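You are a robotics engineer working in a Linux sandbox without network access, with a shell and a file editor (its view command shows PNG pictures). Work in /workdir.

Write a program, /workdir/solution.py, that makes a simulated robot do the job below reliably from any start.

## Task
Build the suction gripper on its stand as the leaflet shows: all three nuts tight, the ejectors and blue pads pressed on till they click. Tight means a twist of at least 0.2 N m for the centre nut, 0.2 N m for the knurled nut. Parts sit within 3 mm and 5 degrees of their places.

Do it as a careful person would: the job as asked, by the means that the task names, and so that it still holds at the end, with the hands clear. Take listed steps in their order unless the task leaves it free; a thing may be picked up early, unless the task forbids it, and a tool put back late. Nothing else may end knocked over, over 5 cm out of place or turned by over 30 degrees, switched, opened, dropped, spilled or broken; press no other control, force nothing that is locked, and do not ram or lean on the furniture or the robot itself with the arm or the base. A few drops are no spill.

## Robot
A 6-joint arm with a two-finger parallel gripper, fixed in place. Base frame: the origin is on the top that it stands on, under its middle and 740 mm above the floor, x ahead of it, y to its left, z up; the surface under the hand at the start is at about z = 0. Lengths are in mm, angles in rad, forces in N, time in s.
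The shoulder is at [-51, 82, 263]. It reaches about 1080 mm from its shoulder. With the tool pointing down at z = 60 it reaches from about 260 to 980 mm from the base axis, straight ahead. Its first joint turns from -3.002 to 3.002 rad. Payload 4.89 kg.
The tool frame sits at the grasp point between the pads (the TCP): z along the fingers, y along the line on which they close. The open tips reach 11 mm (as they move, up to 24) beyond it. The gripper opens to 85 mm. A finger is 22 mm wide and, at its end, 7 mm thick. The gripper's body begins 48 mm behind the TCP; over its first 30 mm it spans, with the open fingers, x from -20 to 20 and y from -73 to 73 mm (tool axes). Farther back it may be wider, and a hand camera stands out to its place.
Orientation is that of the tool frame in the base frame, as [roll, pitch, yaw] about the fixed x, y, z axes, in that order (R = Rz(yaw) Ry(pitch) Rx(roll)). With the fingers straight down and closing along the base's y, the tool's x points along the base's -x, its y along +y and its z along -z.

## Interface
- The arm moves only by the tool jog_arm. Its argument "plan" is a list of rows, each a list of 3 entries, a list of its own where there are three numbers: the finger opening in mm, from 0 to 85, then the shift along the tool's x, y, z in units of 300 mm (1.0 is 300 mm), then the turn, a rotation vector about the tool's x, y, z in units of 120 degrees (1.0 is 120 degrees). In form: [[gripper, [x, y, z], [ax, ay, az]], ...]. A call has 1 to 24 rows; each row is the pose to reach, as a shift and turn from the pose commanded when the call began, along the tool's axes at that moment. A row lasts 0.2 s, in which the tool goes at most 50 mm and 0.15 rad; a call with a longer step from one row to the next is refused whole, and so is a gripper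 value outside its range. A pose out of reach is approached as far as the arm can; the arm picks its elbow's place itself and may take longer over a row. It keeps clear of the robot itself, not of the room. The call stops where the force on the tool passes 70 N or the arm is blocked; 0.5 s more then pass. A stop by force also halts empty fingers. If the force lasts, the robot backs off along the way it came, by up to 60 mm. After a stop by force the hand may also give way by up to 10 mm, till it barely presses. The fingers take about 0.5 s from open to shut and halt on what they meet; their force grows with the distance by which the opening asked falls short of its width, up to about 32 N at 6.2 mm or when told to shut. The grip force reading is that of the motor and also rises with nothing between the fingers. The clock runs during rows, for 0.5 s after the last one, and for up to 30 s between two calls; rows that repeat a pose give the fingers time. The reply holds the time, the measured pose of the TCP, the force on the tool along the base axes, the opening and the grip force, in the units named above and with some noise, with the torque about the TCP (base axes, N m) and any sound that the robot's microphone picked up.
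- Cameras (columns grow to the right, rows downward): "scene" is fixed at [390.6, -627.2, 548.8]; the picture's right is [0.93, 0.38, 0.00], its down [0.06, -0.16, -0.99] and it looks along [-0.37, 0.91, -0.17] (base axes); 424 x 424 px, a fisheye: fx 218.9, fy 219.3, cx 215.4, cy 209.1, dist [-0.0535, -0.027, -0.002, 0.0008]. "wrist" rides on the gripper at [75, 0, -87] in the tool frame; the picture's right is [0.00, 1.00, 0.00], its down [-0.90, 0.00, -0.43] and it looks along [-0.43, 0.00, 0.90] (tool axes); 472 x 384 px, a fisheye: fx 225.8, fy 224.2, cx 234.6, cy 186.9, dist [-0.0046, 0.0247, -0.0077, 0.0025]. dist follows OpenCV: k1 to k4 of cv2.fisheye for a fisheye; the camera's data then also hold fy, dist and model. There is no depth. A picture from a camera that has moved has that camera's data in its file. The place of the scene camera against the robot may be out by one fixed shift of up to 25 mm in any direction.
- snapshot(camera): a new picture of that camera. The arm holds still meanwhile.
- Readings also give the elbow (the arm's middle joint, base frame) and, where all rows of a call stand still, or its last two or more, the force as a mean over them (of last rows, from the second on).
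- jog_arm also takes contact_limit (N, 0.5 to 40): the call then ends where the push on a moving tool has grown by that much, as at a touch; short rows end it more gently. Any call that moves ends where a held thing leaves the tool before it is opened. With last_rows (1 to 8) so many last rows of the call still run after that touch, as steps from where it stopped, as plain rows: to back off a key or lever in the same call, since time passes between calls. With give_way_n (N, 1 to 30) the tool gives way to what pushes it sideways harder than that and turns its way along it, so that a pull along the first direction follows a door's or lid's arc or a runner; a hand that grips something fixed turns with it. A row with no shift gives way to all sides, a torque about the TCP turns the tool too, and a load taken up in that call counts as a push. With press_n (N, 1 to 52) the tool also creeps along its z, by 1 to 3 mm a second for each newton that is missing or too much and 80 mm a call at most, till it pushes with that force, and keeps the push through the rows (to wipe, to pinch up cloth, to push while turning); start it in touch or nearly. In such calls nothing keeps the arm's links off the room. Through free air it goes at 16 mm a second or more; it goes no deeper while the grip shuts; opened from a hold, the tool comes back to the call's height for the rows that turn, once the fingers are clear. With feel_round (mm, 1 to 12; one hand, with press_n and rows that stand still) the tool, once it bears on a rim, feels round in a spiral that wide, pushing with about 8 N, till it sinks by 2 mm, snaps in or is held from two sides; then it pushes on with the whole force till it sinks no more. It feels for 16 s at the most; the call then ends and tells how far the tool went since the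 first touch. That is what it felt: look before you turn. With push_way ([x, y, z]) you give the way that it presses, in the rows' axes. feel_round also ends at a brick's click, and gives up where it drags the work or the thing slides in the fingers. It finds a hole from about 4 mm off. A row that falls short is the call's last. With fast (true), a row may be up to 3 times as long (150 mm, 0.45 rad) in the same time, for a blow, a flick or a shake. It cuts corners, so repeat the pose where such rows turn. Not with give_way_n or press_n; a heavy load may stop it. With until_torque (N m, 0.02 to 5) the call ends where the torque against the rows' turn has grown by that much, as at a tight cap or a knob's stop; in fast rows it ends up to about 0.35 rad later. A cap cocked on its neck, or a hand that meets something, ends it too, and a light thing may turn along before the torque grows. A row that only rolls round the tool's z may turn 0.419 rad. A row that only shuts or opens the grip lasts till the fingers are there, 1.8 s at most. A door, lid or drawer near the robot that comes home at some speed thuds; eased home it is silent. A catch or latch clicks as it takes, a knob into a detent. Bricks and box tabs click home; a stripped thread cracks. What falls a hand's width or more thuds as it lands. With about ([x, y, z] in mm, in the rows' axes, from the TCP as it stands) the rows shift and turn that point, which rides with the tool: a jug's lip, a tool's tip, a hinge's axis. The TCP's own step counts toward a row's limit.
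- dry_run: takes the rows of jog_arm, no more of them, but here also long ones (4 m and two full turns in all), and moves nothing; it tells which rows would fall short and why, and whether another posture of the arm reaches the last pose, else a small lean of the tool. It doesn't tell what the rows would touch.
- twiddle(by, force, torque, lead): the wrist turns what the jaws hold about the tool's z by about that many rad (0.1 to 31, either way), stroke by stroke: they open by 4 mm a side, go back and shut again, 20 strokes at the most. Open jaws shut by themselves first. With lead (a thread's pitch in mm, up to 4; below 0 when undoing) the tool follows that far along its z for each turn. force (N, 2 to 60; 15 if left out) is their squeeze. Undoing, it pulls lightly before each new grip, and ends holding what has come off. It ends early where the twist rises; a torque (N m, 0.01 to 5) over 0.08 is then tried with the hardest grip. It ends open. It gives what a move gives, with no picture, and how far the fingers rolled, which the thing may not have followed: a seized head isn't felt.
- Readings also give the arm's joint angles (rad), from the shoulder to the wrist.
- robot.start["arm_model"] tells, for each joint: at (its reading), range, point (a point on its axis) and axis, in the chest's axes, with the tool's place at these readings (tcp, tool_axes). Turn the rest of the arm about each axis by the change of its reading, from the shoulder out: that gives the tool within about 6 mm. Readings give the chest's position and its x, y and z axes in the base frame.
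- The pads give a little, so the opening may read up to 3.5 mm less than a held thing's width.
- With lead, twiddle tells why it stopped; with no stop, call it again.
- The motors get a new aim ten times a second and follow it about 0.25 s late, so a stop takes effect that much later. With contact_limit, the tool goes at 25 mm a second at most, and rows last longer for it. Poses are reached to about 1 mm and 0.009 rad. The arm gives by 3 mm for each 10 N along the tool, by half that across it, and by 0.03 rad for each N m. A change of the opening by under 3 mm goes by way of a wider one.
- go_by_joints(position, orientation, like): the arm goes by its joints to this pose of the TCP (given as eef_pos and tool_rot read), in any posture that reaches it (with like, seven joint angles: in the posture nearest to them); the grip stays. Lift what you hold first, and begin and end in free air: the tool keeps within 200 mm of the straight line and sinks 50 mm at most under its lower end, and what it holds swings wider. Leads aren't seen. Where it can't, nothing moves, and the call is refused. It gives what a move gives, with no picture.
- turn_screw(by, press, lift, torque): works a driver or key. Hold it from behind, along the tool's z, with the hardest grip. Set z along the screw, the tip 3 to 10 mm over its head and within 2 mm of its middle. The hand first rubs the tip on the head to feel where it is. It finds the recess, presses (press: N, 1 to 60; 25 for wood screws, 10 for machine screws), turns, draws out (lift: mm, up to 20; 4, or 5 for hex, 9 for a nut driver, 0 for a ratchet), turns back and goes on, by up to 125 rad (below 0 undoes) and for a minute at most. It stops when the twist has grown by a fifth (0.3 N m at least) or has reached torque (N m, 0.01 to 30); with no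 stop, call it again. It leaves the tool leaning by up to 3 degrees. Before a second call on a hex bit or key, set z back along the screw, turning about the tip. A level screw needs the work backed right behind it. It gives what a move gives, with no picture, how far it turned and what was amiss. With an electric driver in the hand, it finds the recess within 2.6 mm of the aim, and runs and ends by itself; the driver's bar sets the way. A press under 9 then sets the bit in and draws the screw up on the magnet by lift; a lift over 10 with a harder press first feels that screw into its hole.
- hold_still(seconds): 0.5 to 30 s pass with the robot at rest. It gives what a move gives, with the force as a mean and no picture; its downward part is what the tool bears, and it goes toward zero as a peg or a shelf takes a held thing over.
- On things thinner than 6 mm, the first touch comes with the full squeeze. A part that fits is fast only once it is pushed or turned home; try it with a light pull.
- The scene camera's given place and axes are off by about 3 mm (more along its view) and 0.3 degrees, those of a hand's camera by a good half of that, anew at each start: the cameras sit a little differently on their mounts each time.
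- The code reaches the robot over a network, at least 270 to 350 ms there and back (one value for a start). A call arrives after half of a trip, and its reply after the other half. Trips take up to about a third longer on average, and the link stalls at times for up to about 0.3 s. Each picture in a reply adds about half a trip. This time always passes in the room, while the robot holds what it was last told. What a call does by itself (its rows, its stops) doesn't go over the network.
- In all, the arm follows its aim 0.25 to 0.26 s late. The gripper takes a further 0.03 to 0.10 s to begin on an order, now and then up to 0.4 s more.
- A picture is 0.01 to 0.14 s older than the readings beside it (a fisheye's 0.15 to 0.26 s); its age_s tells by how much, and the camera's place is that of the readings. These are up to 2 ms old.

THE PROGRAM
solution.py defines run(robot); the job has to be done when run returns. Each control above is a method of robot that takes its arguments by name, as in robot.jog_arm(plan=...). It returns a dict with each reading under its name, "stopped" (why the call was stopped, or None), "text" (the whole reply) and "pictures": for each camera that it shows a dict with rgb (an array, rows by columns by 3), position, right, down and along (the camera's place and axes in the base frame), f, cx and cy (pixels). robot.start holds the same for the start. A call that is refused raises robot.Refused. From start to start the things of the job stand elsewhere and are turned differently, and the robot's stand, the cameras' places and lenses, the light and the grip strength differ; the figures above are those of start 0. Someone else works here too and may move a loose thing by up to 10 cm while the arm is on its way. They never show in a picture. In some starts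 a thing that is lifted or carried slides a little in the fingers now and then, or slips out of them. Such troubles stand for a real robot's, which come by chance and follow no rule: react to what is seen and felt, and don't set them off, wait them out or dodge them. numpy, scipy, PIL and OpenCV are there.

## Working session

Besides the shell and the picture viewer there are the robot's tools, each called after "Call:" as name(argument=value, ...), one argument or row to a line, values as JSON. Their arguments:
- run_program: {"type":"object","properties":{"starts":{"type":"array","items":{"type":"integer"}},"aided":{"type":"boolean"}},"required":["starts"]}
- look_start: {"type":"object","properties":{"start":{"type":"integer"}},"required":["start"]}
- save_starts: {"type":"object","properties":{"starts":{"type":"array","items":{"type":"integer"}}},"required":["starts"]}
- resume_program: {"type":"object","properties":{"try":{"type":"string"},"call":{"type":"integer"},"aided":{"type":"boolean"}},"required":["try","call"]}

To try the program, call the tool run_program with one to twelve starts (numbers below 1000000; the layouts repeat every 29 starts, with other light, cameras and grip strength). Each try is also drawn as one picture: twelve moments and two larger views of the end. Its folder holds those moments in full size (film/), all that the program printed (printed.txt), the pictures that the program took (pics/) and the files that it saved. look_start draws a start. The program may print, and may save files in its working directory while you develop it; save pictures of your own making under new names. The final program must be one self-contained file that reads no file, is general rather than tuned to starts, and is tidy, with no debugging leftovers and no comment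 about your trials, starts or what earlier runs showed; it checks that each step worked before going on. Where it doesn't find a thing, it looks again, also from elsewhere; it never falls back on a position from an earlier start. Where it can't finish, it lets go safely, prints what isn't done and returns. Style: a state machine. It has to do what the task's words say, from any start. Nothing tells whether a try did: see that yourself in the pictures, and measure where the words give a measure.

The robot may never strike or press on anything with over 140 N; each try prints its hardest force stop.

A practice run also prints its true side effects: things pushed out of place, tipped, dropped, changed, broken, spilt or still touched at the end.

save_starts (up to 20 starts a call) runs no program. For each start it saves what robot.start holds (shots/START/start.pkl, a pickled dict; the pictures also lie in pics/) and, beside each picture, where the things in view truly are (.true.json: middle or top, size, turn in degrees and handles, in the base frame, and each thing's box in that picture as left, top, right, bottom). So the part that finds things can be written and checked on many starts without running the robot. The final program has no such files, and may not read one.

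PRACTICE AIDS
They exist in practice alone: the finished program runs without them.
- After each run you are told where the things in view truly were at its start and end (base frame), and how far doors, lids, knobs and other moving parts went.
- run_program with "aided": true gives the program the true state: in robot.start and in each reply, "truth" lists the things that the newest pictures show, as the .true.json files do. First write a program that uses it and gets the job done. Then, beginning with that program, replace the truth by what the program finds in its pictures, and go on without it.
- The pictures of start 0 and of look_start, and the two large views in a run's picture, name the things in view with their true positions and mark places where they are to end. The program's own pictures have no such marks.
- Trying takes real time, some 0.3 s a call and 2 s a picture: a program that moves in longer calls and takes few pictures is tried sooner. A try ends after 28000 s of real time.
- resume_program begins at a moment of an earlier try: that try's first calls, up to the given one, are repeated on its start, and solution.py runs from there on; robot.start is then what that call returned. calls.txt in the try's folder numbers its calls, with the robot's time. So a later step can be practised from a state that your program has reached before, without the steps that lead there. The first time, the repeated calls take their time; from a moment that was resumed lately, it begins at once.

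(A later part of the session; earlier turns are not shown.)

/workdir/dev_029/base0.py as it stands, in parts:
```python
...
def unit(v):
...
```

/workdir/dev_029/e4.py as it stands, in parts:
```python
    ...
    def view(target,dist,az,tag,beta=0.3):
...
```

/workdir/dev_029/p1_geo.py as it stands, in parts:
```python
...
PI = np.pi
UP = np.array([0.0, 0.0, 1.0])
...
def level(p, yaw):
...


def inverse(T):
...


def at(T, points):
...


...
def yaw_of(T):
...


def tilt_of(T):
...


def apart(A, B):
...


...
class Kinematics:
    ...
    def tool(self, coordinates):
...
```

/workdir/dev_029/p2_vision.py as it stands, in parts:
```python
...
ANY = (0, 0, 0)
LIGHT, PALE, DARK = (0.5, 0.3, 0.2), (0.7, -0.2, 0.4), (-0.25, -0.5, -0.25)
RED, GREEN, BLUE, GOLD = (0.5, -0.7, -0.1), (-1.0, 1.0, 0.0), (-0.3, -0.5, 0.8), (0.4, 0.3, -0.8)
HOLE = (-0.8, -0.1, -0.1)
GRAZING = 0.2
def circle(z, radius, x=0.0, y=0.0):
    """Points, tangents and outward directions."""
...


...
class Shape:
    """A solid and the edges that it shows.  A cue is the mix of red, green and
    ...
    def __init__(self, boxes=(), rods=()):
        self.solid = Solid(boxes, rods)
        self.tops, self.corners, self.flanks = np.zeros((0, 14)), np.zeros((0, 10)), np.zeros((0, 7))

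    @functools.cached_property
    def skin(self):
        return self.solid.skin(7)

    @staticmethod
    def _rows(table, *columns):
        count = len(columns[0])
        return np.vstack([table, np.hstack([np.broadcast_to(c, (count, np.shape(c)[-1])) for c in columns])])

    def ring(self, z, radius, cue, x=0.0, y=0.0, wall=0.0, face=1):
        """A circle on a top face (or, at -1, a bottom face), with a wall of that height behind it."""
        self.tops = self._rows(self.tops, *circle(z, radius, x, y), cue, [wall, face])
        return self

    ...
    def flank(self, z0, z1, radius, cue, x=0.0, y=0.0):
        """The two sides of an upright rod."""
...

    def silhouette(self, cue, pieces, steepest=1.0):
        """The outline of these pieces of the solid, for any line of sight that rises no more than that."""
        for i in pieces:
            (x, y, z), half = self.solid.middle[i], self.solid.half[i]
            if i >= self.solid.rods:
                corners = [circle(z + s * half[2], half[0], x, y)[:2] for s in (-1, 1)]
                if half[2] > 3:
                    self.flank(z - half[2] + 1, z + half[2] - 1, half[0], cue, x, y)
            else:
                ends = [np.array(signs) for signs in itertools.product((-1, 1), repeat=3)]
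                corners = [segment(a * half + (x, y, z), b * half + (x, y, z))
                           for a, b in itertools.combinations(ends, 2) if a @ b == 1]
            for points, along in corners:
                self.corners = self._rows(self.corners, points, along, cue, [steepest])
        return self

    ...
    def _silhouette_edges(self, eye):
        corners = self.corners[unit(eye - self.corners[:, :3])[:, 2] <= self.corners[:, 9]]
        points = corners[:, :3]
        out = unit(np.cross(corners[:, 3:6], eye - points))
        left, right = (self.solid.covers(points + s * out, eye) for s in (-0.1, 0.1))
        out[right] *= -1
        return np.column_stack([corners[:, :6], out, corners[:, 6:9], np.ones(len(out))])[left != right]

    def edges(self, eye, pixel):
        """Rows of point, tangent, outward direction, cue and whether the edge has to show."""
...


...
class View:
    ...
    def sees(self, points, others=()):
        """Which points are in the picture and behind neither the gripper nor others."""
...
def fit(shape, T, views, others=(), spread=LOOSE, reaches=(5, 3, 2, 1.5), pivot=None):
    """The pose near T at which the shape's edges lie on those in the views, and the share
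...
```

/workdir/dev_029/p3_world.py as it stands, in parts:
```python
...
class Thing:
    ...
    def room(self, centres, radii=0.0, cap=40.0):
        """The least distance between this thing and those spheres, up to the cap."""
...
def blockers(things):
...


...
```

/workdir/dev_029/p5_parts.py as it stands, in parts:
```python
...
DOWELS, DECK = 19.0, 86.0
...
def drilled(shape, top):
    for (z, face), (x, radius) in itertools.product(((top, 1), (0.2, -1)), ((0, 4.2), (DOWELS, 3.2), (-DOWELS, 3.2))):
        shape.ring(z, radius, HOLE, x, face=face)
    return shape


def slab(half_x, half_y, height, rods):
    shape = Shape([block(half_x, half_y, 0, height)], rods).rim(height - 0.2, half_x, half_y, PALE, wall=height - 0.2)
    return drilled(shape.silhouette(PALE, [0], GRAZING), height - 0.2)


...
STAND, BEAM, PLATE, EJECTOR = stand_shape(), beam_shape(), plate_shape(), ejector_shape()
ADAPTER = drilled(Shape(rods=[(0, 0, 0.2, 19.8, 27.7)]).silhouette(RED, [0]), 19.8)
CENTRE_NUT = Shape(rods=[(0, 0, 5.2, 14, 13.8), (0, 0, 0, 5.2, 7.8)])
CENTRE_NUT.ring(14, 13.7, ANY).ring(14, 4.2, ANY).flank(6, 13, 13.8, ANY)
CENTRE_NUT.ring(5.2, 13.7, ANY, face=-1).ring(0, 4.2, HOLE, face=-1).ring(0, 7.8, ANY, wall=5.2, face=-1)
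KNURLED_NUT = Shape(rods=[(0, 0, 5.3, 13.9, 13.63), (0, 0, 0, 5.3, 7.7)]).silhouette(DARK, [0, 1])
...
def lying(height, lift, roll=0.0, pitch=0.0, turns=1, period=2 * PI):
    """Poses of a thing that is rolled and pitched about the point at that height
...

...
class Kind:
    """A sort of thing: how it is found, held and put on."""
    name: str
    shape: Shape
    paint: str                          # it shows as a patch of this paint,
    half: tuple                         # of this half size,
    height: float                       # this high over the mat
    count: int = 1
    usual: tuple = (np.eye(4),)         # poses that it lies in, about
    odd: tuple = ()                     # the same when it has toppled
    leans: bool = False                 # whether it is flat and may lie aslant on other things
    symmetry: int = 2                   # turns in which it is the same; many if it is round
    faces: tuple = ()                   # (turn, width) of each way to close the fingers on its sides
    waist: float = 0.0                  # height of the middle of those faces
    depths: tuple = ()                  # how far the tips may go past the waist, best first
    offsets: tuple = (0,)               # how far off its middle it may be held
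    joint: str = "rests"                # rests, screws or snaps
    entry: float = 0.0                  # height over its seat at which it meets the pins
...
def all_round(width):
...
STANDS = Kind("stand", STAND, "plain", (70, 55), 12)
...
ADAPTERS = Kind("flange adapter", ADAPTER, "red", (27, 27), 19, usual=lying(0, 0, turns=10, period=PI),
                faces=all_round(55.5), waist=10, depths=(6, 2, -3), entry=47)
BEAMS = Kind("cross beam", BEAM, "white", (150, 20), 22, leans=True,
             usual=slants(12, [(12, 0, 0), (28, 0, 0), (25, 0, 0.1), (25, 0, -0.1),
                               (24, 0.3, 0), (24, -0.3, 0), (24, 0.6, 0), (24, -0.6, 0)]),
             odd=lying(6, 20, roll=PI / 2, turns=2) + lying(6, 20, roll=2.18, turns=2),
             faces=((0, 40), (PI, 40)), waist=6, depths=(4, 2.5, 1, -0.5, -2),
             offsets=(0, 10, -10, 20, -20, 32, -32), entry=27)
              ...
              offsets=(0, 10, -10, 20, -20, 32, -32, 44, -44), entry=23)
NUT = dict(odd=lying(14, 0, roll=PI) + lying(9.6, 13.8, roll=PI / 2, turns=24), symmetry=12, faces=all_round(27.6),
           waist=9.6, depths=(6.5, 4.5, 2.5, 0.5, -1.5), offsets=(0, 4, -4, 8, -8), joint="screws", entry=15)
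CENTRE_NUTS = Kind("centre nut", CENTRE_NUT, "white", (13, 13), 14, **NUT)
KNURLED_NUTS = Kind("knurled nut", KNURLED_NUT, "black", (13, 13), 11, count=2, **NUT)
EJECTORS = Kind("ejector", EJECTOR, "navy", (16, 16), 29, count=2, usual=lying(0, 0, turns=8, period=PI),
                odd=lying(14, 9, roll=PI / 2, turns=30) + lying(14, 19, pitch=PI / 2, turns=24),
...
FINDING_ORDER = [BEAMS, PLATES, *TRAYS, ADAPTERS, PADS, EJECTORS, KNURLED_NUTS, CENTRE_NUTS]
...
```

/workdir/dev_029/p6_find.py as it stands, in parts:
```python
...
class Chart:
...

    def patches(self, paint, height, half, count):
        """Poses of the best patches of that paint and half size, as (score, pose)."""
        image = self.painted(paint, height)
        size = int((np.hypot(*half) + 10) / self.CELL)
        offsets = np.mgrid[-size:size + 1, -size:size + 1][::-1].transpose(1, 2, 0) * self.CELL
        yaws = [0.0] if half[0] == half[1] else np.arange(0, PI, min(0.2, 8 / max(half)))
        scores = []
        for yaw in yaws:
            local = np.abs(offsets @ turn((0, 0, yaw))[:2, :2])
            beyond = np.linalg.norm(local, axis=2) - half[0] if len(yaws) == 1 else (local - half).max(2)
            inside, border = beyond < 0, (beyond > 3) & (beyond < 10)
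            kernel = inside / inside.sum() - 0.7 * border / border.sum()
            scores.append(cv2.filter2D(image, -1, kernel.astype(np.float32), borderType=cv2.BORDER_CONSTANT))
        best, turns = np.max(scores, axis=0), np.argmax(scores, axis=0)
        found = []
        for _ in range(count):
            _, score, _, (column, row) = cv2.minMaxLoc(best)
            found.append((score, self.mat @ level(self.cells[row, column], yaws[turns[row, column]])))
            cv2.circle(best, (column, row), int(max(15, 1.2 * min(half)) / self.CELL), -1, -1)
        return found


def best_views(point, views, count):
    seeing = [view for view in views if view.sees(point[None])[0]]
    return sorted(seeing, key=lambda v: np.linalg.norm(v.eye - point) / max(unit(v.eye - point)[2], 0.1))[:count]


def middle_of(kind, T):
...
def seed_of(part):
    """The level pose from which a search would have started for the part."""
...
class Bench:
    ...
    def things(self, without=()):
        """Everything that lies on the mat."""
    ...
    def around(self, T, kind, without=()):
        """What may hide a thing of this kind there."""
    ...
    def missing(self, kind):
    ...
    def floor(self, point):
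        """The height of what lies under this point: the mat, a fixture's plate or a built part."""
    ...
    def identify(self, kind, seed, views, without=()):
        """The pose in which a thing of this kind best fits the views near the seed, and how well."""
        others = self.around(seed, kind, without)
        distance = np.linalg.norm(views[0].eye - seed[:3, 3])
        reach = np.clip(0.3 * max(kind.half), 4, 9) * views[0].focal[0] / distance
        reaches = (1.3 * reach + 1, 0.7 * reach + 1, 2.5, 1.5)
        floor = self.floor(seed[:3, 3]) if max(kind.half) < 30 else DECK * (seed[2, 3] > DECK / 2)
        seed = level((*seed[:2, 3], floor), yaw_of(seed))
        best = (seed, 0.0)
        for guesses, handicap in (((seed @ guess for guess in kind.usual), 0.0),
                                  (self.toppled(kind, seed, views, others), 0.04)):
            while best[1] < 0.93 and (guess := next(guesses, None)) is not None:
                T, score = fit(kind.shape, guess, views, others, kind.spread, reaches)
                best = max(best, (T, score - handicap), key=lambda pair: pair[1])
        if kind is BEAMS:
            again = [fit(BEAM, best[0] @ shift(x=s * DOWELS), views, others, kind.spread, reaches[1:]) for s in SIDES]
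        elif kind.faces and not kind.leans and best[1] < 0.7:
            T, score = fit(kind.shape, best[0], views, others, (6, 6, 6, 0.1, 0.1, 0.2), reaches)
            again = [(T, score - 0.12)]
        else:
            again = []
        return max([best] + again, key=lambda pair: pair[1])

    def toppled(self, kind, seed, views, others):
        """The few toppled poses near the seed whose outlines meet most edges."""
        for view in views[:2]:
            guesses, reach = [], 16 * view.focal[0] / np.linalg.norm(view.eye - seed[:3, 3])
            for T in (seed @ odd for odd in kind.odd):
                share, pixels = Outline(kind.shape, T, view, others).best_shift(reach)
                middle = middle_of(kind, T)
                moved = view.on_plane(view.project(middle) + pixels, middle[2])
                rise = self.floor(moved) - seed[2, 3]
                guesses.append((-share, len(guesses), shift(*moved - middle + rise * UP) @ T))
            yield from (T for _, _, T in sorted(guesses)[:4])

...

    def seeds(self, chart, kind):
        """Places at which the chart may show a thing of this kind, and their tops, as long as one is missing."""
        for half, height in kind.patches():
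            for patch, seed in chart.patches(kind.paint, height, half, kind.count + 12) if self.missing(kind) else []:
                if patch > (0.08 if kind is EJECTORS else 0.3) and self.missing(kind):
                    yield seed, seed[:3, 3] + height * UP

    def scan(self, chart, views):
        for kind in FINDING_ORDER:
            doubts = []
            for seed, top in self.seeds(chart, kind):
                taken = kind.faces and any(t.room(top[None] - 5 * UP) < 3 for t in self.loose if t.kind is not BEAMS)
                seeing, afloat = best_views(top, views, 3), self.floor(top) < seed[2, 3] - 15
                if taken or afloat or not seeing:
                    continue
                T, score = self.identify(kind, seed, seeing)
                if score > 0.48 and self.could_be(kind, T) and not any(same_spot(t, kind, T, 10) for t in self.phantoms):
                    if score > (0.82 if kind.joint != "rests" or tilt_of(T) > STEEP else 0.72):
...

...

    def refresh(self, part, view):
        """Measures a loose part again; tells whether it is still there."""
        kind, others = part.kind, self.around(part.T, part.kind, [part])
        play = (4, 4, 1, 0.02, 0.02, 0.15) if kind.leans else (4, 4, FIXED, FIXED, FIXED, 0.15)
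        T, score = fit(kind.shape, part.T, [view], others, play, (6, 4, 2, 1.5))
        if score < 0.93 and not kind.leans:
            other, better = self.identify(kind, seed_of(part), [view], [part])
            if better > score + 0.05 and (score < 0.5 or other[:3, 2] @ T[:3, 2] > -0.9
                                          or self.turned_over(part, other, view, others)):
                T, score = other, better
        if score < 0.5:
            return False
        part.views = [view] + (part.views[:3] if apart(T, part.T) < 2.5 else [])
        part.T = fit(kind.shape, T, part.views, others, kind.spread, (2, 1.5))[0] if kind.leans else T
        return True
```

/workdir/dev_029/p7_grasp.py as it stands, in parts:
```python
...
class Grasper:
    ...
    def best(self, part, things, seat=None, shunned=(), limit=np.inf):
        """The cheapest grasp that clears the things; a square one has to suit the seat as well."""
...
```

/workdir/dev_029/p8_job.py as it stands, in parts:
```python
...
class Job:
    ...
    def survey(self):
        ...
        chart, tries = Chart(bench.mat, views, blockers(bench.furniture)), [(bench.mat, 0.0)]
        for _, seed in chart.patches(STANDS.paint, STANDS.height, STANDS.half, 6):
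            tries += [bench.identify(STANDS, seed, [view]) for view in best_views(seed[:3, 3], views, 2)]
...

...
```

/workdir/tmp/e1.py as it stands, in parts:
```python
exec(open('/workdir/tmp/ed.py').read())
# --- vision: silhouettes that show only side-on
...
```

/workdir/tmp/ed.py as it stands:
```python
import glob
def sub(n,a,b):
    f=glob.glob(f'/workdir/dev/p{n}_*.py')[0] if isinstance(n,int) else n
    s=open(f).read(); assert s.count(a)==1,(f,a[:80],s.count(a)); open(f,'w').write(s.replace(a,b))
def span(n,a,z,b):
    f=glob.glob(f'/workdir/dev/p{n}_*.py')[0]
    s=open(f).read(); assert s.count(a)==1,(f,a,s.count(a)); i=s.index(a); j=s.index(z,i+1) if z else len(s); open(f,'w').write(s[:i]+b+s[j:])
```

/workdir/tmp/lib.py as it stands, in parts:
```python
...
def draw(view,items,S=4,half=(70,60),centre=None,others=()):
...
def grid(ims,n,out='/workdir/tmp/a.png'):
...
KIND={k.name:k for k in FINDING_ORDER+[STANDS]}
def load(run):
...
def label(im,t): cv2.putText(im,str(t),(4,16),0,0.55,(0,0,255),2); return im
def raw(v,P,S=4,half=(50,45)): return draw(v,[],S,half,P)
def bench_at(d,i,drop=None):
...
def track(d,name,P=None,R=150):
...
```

```bash
cd /workdir && cat > tmp/a3.py <<'E'
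exec(open('/workdir/tmp/lib.py').read())
data=[]
for s in (0,6,7,9,11,12,17,20,21,22,25,27):
    d=load(f'029_start{s}')
    for i,v in enumerate(d['V']):
        A=[T for n,T in v.things if n=='flange adapter']
        tr=[t for t in d['truths'][i] or [] if 'adapter' in t['name']]
        if A and tr and tr[0]['centre'][2]==10 and v.held is None and np.linalg.norm(v.eye-A[0][:3,3])<200 and v.sees(A[0][None,:3,3])[0] and np.linalg.norm(A[0][:2,3]-tr[0]['centre'][:2])<5:
            b=bench_at(d,i); data.append((s,i,v,level(np.array(tr[0]['centre'])*(1,1,0),yaw_of(A[0])),blockers(t for t in b.things() if t.kind is not ADAPTERS and apart(t.T,A[0])<200)))
pickle.dump([(s,i,v.rgb,v.tool,v.pose,v.opening,v.focal,v.centre,v.dist,T) for s,i,v,T,o in data],open('tmp/ad.pkl','wb'))
def holes(sh,top,r0,r1,cue=HOLE):
    for x,r in ((0,r0),(19,r1),(-19,r1)): sh.ring(top,r,cue,x)
    return sh
M={'old':ADAPTER}
for R,top,cue in itertools.product((27.3,27.7,28),(19.8,19.3),(RED,)):
    M[f'ring {R} {top}']=holes(Shape(rods=[(0,0,0,19.8,R)]).ring(top,R,cue,wall=top),19.8,4.2,3.2)
for r0,r1 in ((4.0,3.0),(4.4,3.4),(4.0,2.8)): M[f'holes {r0} {r1}']=holes(Shape(rods=[(0,0,0.2,19.8,27.7)]).silhouette(RED,[0]),19.8,r0,r1)
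for cue in ((-0.5,-0.3,-0.3),(-0.9,0.1,0.1),ANY): M[f'holecue {cue}']=holes(Shape(rods=[(0,0,0.2,19.8,27.7)]).silhouette(RED,[0]),19.8,4.2,3.2,cue)
for cue in ((0.3,-0.8,-0.2),(0.0,-0.7,-0.3),(0.7,-0.6,-0.1),ANY): M[f'cue {cue}']=holes(Shape(rods=[(0,0,0.2,19.8,27.7)]).silhouette(cue,[0]),19.8,4.2,3.2)
for R in (27.3,27.5,28): M[f'sil {R}']=holes(Shape(rods=[(0,0,0.2,19.8,R)]).silhouette(RED,[0]),19.8,4.2,3.2)
print(len(data))
for k,sh in M.items():
    r=[fit(sh,T,[v],o,(4,4,FIXED,FIXED,FIXED,0.15),(6,4,2,1.5)) for s,i,v,T,o in data]
    q=np.array([x[1] for x in r]); print(k,'mean %.2f min %.2f'%(q.mean(),q.min()),'err %.2f'%np.mean([apart(x[0],dd[3]) for x,dd in zip(r,data)]))
ims=[]
for s,i,v,T,o in data:
    P,q=fit(ADAPTER,T,[v],o,(4,4,FIXED,FIXED,FIXED,0.15),(6,4,2,1.5))
    ims.append((q,len(ims),label(draw(v,[(ADAPTER,P)],4,(55,52),at(T,(0,0,12)),o),f'{s} {i} {q:.2f}')))
grid([x[2] for x in sorted(ims)[:6]],3)
E
OMP_NUM_THREADS=1 python3 tmp/a3.py
```

```text
28
old mean 0.75 min 0.49 err 0.69
ring 27.3 19.8 mean 0.88 min 0.72 err 0.62
ring 27.3 19.3 mean 0.90 min 0.67 err 0.66
ring 27.7 19.8 mean 0.79 min 0.47 err 0.60
ring 27.7 19.3 mean 0.88 min 0.52 err 0.61
ring 28 19.8 mean 0.61 min 0.32 err 0.74
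ring 28 19.3 mean 0.70 min 0.38 err 0.74
holes 4.0 3.0 mean 0.77 min 0.53 err 0.70
holes 4.4 3.4 mean 0.70 min 0.44 err 0.68
holes 4.0 2.8 mean 0.77 min 0.53 err 0.69
holecue (-0.5, -0.3, -0.3) mean 0.73 min 0.48 err 0.68
holecue (-0.9, 0.1, 0.1) mean 0.76 min 0.48 err 0.69
holecue (0, 0, 0) mean 0.76 min 0.49 err 0.69
cue (0.3, -0.8, -0.2) mean 0.77 min 0.51 err 0.70
cue (0.0, -0.7, -0.3) mean 0.76 min 0.55 err 0.70
cue (0.7, -0.6, -0.1) mean 0.73 min 0.39 err 0.67
cue (0, 0, 0) mean 0.76 min 0.50 err 0.69
sil 27.3 mean 0.86 min 0.70 err 0.62
sil 27.5 mean 0.84 min 0.56 err 0.62
sil 28 mean 0.59 min 0.37 err 0.91
```

View /workdir/tmp/a.png

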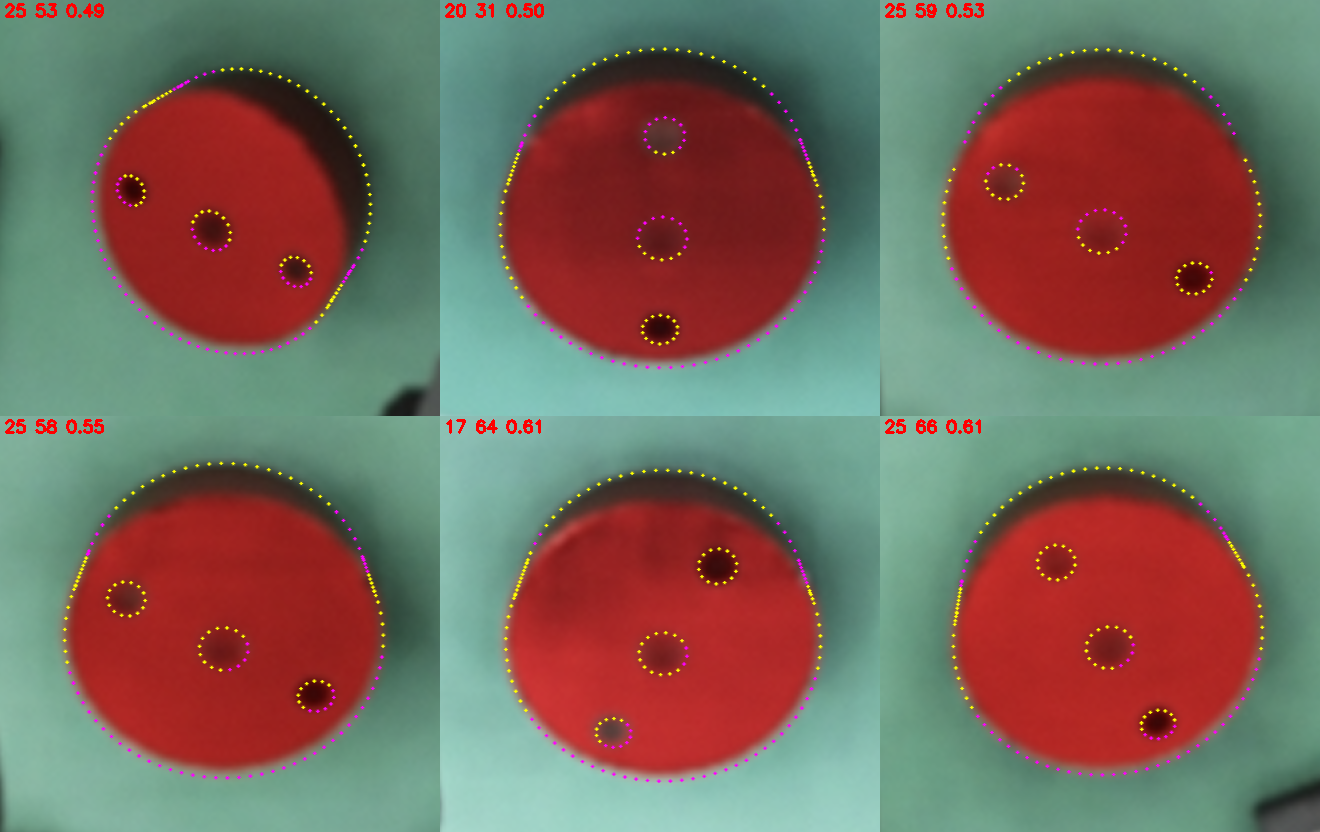

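```bash
cd /workdir && cat > tmp/a3.py <<'E'
exec(open('/workdir/tmp/lib.py').read())
data=[]
for s in (0,6,7,9,11,12,17,20,21,22,25,27):
    d=load(f'029_start{s}')
    for i,v in enumerate(d['V']):
        A=[T for n,T in v.things if n=='flange adapter']
        tr=[t for t in d['truths'][i] or [] if 'adapter' in t['name']]
        if not tr or tr[0]['tilt']%180>1: continue
        c=np.array(tr[0]['centre'])
        T=v.tool@v.held if v.held is not None and np.linalg.norm(at(v.tool@v.held,10*UP)-c)<5 else A[0] if A else None
        if T is not None and c[2]==10 and np.linalg.norm(v.eye-c)<200 and v.sees(c[None])[0] and np.linalg.norm(T[:2,3]-c[:2])<5:
            b=bench_at(d,i); data.append((v.held is not None,i,v,level(c*(1,1,0),yaw_of(T)),blockers(t for t in b.things() if t.kind is not ADAPTERS and apart(t.T,T)<200)))
def holes(sh,top,r0,r1,cue=HOLE):
    for x,r in ((0,r0),(19,r1),(-19,r1)): sh.ring(top,r,cue,x)
    return sh
M={'old':ADAPTER}
for R,top,wall in itertools.product((27.2,27.4,27.6),(19.7,19.3),(19.2,)):
    M[f'ring {R} {top}']=holes(Shape(rods=[(0,0,0,19.8,R)]).ring(top,R,RED,wall=wall),19.8,4.0,3.0)
for R,top in itertools.product((27.2,27.4,27.6),(19.7,19.3)):
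    M[f'sil {R} {top}']=holes(Shape(rods=[(0,0,0.2,top,R)]).silhouette(RED,[0]),19.8,4.0,3.0)
    M[f'sil+ {R} {top}']=holes(Shape(rods=[(0,0,0.2,top,R)]).silhouette(RED,[0]).ring(top,R,(0.8,-0.4,-0.1)),19.8,4.0,3.0)
held=np.array([x[0] for x in data]); print(len(data),held.sum())
for k,sh in M.items():
    r=[fit(sh,T,[v],o,(4,4,FIXED,FIXED,FIXED,0.15),(6,4,2,1.5)) for s,i,v,T,o in data]
    z=np.array([fit(sh,x[0],[v],o,(4,4,6,FIXED,FIXED,0.15),(2,1.5))[0][2,3] for x,(s,i,v,T,o) in zip(r,data)])
    q=np.array([x[1] for x in r]); print(k,*['mean %.2f min %.2f z %.1f+-%.1f |'%(q[m].mean(),q[m].min(),z[m].mean(),z[m].std()) for m in (~held,held)],'err %.2f'%np.mean([apart(x[0],dd[3]) for x,dd in zip(r,data)]))
E
OMP_NUM_THREADS=1 python3 tmp/a3.py
```

```text
51 22
old mean 0.75 min 0.49 z -1.9+-1.1 | mean 0.67 min 0.44 z -1.6+-1.1 | err 0.73
ring 27.2 19.7 mean 0.91 min 0.67 z 0.9+-0.8 | mean 0.84 min 0.63 z 0.4+-1.0 | err 0.64
ring 27.2 19.3 mean 0.90 min 0.60 z 1.2+-0.9 | mean 0.88 min 0.57 z 0.7+-1.0 | err 0.66
ring 27.4 19.7 mean 0.94 min 0.75 z -0.1+-0.9 | mean 0.82 min 0.52 z -0.2+-0.9 | err 0.62
ring 27.4 19.3 mean 0.95 min 0.72 z 0.3+-0.9 | mean 0.87 min 0.61 z 0.1+-0.9 | err 0.64
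ring 27.6 19.7 mean 0.91 min 0.67 z -1.0+-0.9 | mean 0.78 min 0.36 z -0.9+-0.9 | err 0.61
ring 27.6 19.3 mean 0.94 min 0.71 z -0.6+-0.9 | mean 0.85 min 0.57 z -0.6+-0.9 | err 0.63
sil 27.2 19.7 mean 0.89 min 0.67 z 0.6+-1.0 | mean 0.81 min 0.60 z 0.2+-1.1 | err 0.64
sil+ 27.2 19.7 mean 0.88 min 0.77 z 0.9+-0.7 | mean 0.76 min 0.65 z 0.3+-0.9 | err 0.65
sil 27.2 19.3 mean 0.86 min 0.42 z 1.1+-1.0 | mean 0.81 min 0.41 z 0.6+-1.1 | err 0.68
sil+ 27.2 19.3 mean 0.86 min 0.70 z 1.3+-0.7 | mean 0.76 min 0.56 z 0.8+-0.9 | err 0.68
sil 27.4 19.7 mean 0.89 min 0.70 z -0.3+-1.0 | mean 0.78 min 0.55 z -0.5+-1.1 | err 0.63
sil+ 27.4 19.7 mean 0.91 min 0.82 z -0.1+-0.7 | mean 0.77 min 0.58 z -0.3+-0.8 | err 0.64
sil 27.4 19.3 mean 0.91 min 0.70 z 0.2+-1.0 | mean 0.85 min 0.67 z 0.0+-1.0 | err 0.66
sil+ 27.4 19.3 mean 0.92 min 0.81 z 0.4+-0.7 | mean 0.83 min 0.69 z 0.2+-0.8 | err 0.65
sil 27.6 19.7 mean 0.84 min 0.58 z -1.2+-1.0 | mean 0.76 min 0.51 z -1.1+-1.0 | err 0.68
sil+ 27.6 19.7 mean 0.89 min 0.65 z -1.1+-0.7 | mean 0.75 min 0.44 z -1.0+-0.8 | err 0.62
sil 27.6 19.3 mean 0.88 min 0.65 z -0.7+-1.0 | mean 0.81 min 0.53 z -0.6+-1.0 | err 0.68
sil+ 27.6 19.3 mean 0.91 min 0.80 z -0.6+-0.7 | mean 0.83 min 0.64 z -0.5+-0.8 | err 0.64
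```

```bash
cd /workdir && cat > tmp/a2.py <<'E'
exec(open('/workdir/tmp/lib.py').read())
d=load('029_start7'); track(d,'adapter')
ims=[]
for i in (52,53,72,73):
    v=d['V'][i]; c=[t['centre'] for t in d['truths'][i] if 'adapter' in t['name']][0]
    ims.append(label(raw(v,np.array(c)+(0,0,5),4,(70,62)),i))
grid(ims,2)
E
OMP_NUM_THREADS=1 python3 tmp/a2.py | cut -c1-150 | tail -32; ls tmp/*.png | head -30; ls *.png 2>/dev/null | head
```

```text
0 3.7 [((352.0, 175.0, 10.0), 0)]
55 379.4 [((509.0, 193.0, 132.0), 0)]
56 390.7 [((513.0, 194.0, 90.0), 0)]
57 397.1 [((514.0, 194.0, 90.0), 1)]
59 406.1 [((513.0, 194.0, 89.0), 1)]
60 413.2 [((515.0, 194.0, 165.0), 1)]
61 417.3 [((357.0, 193.0, 41.0), 0)]
62 425.2 [((356.0, 195.0, 10.0), 0)]
65 446.7 [((399.0, 227.0, 10.0), 180)]
73 493.0 [((399.0, 228.0, 10.0), 180)]
74 498.4 [((511.0, 195.0, 133.0), 180)]
75 516.7 [((513.0, 194.0, 60.0), 180)]
tmp/a.png
tmp/b.png
tmp/leaf_a.png
tmp/leaf_all.png
tmp/leaf_b.png
tmp/sheet_scene_0.png
tmp/sheet_scene_1.png
tmp/sheet_wrist_0.png
tmp/sheet_wrist_1.png
```

View /workdir/tmp/a.png

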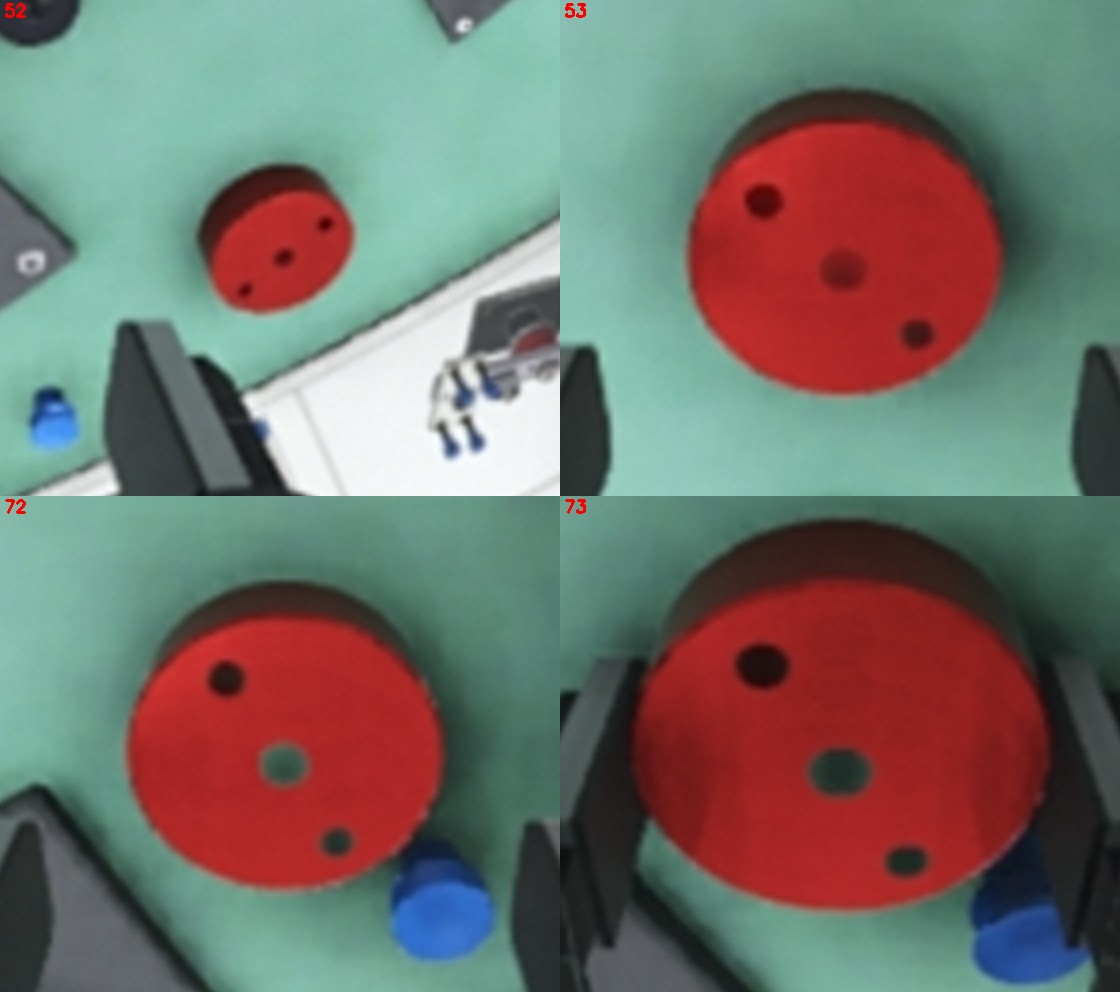

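```bash
cd /workdir && cat > tmp/e2.py <<'E'
exec(open('/workdir/tmp/ed.py').read())
# ---- vision / parts
sub(2,'''    def silhouette(self, cue, pieces, steepest=1.0):
        """The outline of these pieces of the solid, for any line of sight that rises no more than that."""''','''    def silhouette(self, cue, pieces, rises=(-1.0, 1.0)):
        """The outline of these pieces of the solid, for the lines of sight that rise within that range."""''')
sub(2,"self.corners = self._rows(self.corners, points, along, cue, [steepest])","self.corners = self._rows(self.corners, points, along, cue, rises)")
sub(2,"np.zeros((0, 14)), np.zeros((0, 10)), np.zeros((0, 7))","np.zeros((0, 14)), np.zeros((0, 11)), np.zeros((0, 7))")
sub(2,"        corners = self.corners[unit(eye - self.corners[:, :3])[:, 2] <= self.corners[:, 9]]\n",
"        rises = unit(eye - self.corners[:, :3])[:, 2]\n        corners = self.corners[(self.corners[:, 9] <= rises) & (rises <= self.corners[:, 10])]\n")
sub(5,"shape.silhouette(PALE, [0], GRAZING)","shape.silhouette(PALE, [0], (-1.0, GRAZING))")
sub(5,"ADAPTER = drilled(Shape(rods=[(0, 0, 0.2, 19.8, 27.7)]).silhouette(RED, [0]), 19.8)",
"ADAPTER = drilled(Shape(rods=[(0, 0, 0.2, 19.4, 27.4)]).silhouette(RED, [0]).ring(19.4, 27.4, (0.8, -0.4, -0.1)), 19.8)")
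sub(5,"((0, 4.2), (DOWELS, 3.2), (-DOWELS, 3.2))","((0, 4.1), (DOWELS, 3.1), (-DOWELS, 3.1))")
sub(5,"CENTRE_NUT.ring(14, 13.7, ANY).ring(14, 4.2, ANY).flank(6, 13, 13.8, ANY)","CENTRE_NUT.ring(14, 13.7, ANY).ring(14, 4.2, ANY).silhouette(ANY, [0, 1], (-0.5, 0.5))")
sub(5,"NUT = dict(odd=lying(14, 0, roll=PI) + lying(9.6, 13.8, roll=PI / 2, turns=24), symmetry=12, faces=all_round(27.6),\n           waist=9.6, depths=(6.5, 4.5, 2.5, 0.5, -1.5), offsets=(0, 4, -4, 8, -8), joint=\"screws\", entry=15)",
"NUT = dict(odd=lying(14, 0, roll=PI) + lying(9.6, 13.8, roll=PI / 2, turns=24) + lying(9.6, 12.3, roll=0.72, turns=12),\n           symmetry=12, faces=all_round(27.6), waist=9.6, depths=(6.5, 4.5, 2.5, 0.5, -1.5),\n           offsets=(0, 4, -4, 8, -8), joint=\"screws\", entry=15)")
# ---- finding
span(6,"    def patches(self, paint, height, half, count):","        image = self.painted",'''    def patches(self, paint, height, half, least):
        """Poses of the patches of that paint and half size that score at least that, the best first."""
''')
span(6,"        best, turns = np.max(scores","\n\ndef best_views",'''        best, turns = np.max(scores, axis=0), np.argmax(scores, axis=0)
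        cv2.rectangle(best, (0, 0), best.shape[::-1], -1, 8)
        while best.max() > least:
            column, row = cv2.minMaxLoc(best)[3]
            yield self.mat @ level(self.cells[row, column], yaws[turns[row, column]])
            cv2.circle(best, (column, row), int(max(15, 1.2 * min(half)) / self.CELL), -1, -1)
''')
span(6,"    def seeds(self, chart, kind):","                T, score = self.identify(kind, seed, seeing)",'''    def seeds(self, chart, kind, views):
        """Places at which the chart may show a thing of this kind, with the best views of them, while one is missing."""
        for half, height in kind.patches() if self.missing(kind) else []:
            tries = kind.count + 10
            for seed in chart.patches(kind.paint, height, half, kind.faintest):
                top = seed[:3, 3] + height * UP
                alike = [t for t in self.things() if t.kind.paint == kind.paint and not kind.leans or t in self.loose and t.kind is not BEAMS]
                taken = kind.faces and any(t.room(top[None] - 5 * UP) < 3 for t in alike)
                seeing, afloat = best_views(top, views, 3), self.floor(top) < seed[2, 3] - 15
                if not (tries and self.missing(kind)):
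                    break
                if seeing and not taken and not afloat:
                    tries -= 1
                    yield seed, seeing

    def scan(self, chart, views):
        for kind in FINDING_ORDER:
            doubts = []
            for seed, seeing in self.seeds(chart, kind, views):
''')
sub(8,"        for _, seed in chart.patches(STANDS.paint, STANDS.height, STANDS.half, 6):","        for seed in itertools.islice(chart.patches(STANDS.paint, STANDS.height, STANDS.half, 0), 6):")
sub(5,"    count: int = 1\n","    count: int = 1\n    faintest: float = 0.3               # the least score of such a patch\n")
sub(5,'''Kind("centre nut", CENTRE_NUT, "white", (13, 13), 14, **NUT)''','''Kind("centre nut", CENTRE_NUT, "white", (13, 13), 14, faintest=0.12, **NUT)''')
sub(5,'''"black", (13, 13), 11, count=2, **NUT)''','''"black", (13, 13), 11, count=2, faintest=0.2, **NUT)''')
sub(5,'''"navy", (16, 16), 29, count=2, usual''','''"navy", (16, 16), 29, count=2, faintest=0.08,\n                usual''')
E
python3 tmp/e2.py && grep -n "taken" dev/p6_find.py
```

```text
182:                taken = kind.faces and any(t.room(top[None] - 5 * UP) < 3 for t in alike)
186:                if seeing and not taken and not afloat:
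```

```bash
cd /workdir && cat > tmp/e2.py <<'E'
exec(open('/workdir/tmp/ed.py').read())
span(6,"    def seeds(self, chart, kind, views):","    def scan(",'''    def seeds(self, chart, kind, views):
        """Places at which the chart may show a thing of this kind, with the best views of them, while one is missing."""
        for half, height in kind.patches() if self.missing(kind) else []:
            tries = 45 if kind is CENTRE_NUTS else kind.count + 12
            for seed in chart.patches(kind.paint, height, half, kind.faintest):
                if not (tries and self.missing(kind)):
                    break
                top = seed[:3, 3] + height * UP
                taken = kind.faces and any(t.room(top[None] - 5 * UP) < 3 for t in self.loose if t.kind is not BEAMS)
                seeing, afloat = best_views(top, views, 3), self.floor(top) < seed[2, 3] - 15
                tries -= kind.leans or not (taken or afloat)
                if seeing and not (taken or afloat):
                    yield seed, seeing

''')
span(6,"        elif kind.faces and not kind.leans and best[1] < 0.7:","        else:\n            again = []",'''        elif kind.faces and not kind.leans and best[1] < (0.7 if len(views) == 1 else 0.8):
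            T, score = fit(kind.shape, best[0], views, others, (6, 6, 6, 0.1, 0.1, 0.2), reaches)
            again = [(T, score - 0.12)] if at(T, kind.shape.skin)[:, 2].min() > -1.5 else []
''')
sub(6,"            for T in (seed @ odd for odd in kind.odd):","            for T in (seed @ guess for guess in kind.odd + kind.usual[:kind.symmetry > 2]):")
sub(6,'''        """The few toppled poses near the seed whose outlines meet most edges."""''','''        """The few toppled or shifted poses near the seed whose outlines meet most edges."""''')
sub(5,"    usual: tuple = (np.eye(4),)         #","    usual: tuple = (np.eye(4),)         #")
span(6,"    @staticmethod\n    def turned_over",None,'''    def refresh(self, part, view):
        """Measures a loose part again; tells whether it is still there.  Which way
        a small part lies is left to the views from all sides, as long as they agree."""
        kind, others, middle = part.kind, self.around(part.T, part.kind, [part]), middle_of(part.kind, part.T)
        play = (4, 4, 1, 0.02, 0.02, 0.15) if kind.leans else (4, 4, FIXED, FIXED, FIXED, 0.15)
        T, score = fit(kind.shape, part.T, [view], others, play, (6, 4, 2, 1.5))
        if score < 0.93 and not kind.leans:
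            views = [view] + [v for v in part.views if unit(v.eye - middle) @ unit(view.eye - middle) < 0.95][:2]
            other, better = self.identify(kind, seed_of(part), views, [part])
            turned_over = other[:3, 2] @ T[:3, 2] < -0.9
            if better > fit(kind.shape, T, views, others, play, (3, 2, 1.5))[1] + 0.05 + 0.05 * turned_over \\
                    and (len(views) > 1 or not turned_over or score < 0.5):
                T, score = fit(kind.shape, other, [view], others, play, (3, 2, 1.5))
            if score < 0.5 and len(views) > 1:
                T, score = self.identify(kind, seed_of(part), [view], [part])
        if score < 0.5:
            return False
        part.views = [view] + (part.views[:3] if np.linalg.norm(middle_of(kind, T) - middle) < (2.5 if kind.leans else 8) else [])
        part.T = fit(kind.shape, T, part.views, others, kind.spread, (2, 1.5))[0] if kind.leans else T
        return True
''')
E
python3 tmp/e2.py; python3 - <<'E'
exec(open('/workdir/tmp/lib.py').read())
print([(k.name,type(k.odd).__name__,type(k.usual).__name__) for k in FINDING_ORDER])
T=lying(9.6,12.3,roll=0.72)[0]; print(at(T,KNURLED_NUT.skin)[:,2].min())
E
```

```text
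[('cross beam', 'list', 'list'), ('pad plate', 'list', 'list'), ('plate rack', 'tuple', 'tuple'), ('pad tray', 'tuple', 'tuple'), ('beam rest', 'tuple', 'tuple'), ('flange adapter', 'tuple', 'list'), ('pad', 'list', 'tuple'), ('ejector', 'list', 'list'), ('knurled nut', 'list', 'tuple'), ('centre nut', 'list', 'tuple')]
0.07982228572297334
```

```bash
cd /workdir && python3 - <<'E'
exec(open('/workdir/tmp/ed.py').read())
sub(6,"kind.odd + kind.usual[:kind.symmetry > 2]","(*kind.odd, *kind.usual[:kind.symmetry > 2])")
E
export OMP_NUM_THREADS=1; R1="029_start22 029_start7 029_start9 029_start11 029_start0 029_start6"; R2="029_start27 029_start12 029_start17 029_start20 029_start21 029_start25"; (python3 tmp/rf.py dev $R1 > tmp/o1.txt 2>&1 & python3 tmp/rf.py dev $R2 > tmp/o2.txt 2>&1; wait); cat tmp/o1.txt tmp/o2.txt | grep -v "start27 1.*knurled" | cut -c1-120 | head -70
```

```text
029_start7 72 flange adapter  True err 0.7 tilt 0 true 180 4
029_start7 204 pad  False err 10.4 tilt 0 true 34 3
155 fail 1 bad 2 median 0.7080082869044516 cpu 0.25756610599999974
029_start27 231 pad  False err 22.4 tilt 0 true 74 0
029_start27 249 pad aside True err 0.7 tilt 90 true 73 1
029_start12 71 knurled nut  True err 3.4 tilt 41 true 0 1
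029_start21 97 knurled nut aside True err 3.5 tilt 41 true 0 1
029_start21 98 knurled nut  True err 3.5 tilt 41 true 0 2
167 fail 11 bad 7 median 0.6411407190637508 cpu 0.2704253166586828
```

```bash
cd /workdir && cat > tmp/a2.py <<'E'
exec(open('/workdir/tmp/lib.py').read())
ims=[]
for run,i in (('029_start12',71),('029_start21',97),('029_start27',132),('029_start27',249),('029_start7',204),('029_start9',56)):
    d=load(run); v=d['V'][i]
    _,n,T=min(((np.linalg.norm(at(inverse(v.tool),middle_of(KIND[n],T))-(0,0,70)),n,T) for n,T in v.things if KIND[n].faces),key=lambda c:c[0]); k=KIND[n]
    b=bench_at(d,i); part=[t for t in b.things() if t.kind is k and apart(t.T,T)<0.01][0]; o=b.around(T,k,[part])
    P,q=fit(k.shape,T,[v],o,(4,4,FIXED,FIXED,FIXED,0.15),(6,4,2,1.5)); Q,r=b.identify(k,seed_of(part),[v],[part])
    print(run,i,n,'%.2f %.2f'%(q,r),np.degrees(tilt_of(P)),np.degrees(tilt_of(Q)))
    ims+=[label(draw(v,[(k.shape,X)],5,(36,32),middle_of(k,T),o),f'{i} {s:.2f}') for X,s in ((P,q),(Q,r))]
grid(ims,4)
E
OMP_NUM_THREADS=1 python3 tmp/a2.py | cut -c1-150 | tail -32
```

```text
029_start12 71 knurled nut 0.76 0.85 0.0 41.252961176821586
029_start21 97 knurled nut 0.82 0.87 0.0 41.252961095641496
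029_start27 132 knurled nut 0.36 0.42 90.00000027565544 180.0
029_start27 249 pad 0.53 0.55 90.00000015815162 73.33859782991973
029_start7 204 pad 0.47 0.10 0.20964410619743237 0.0
029_start9 56 centre nut 0.25 0.95 0.0 0.0
```

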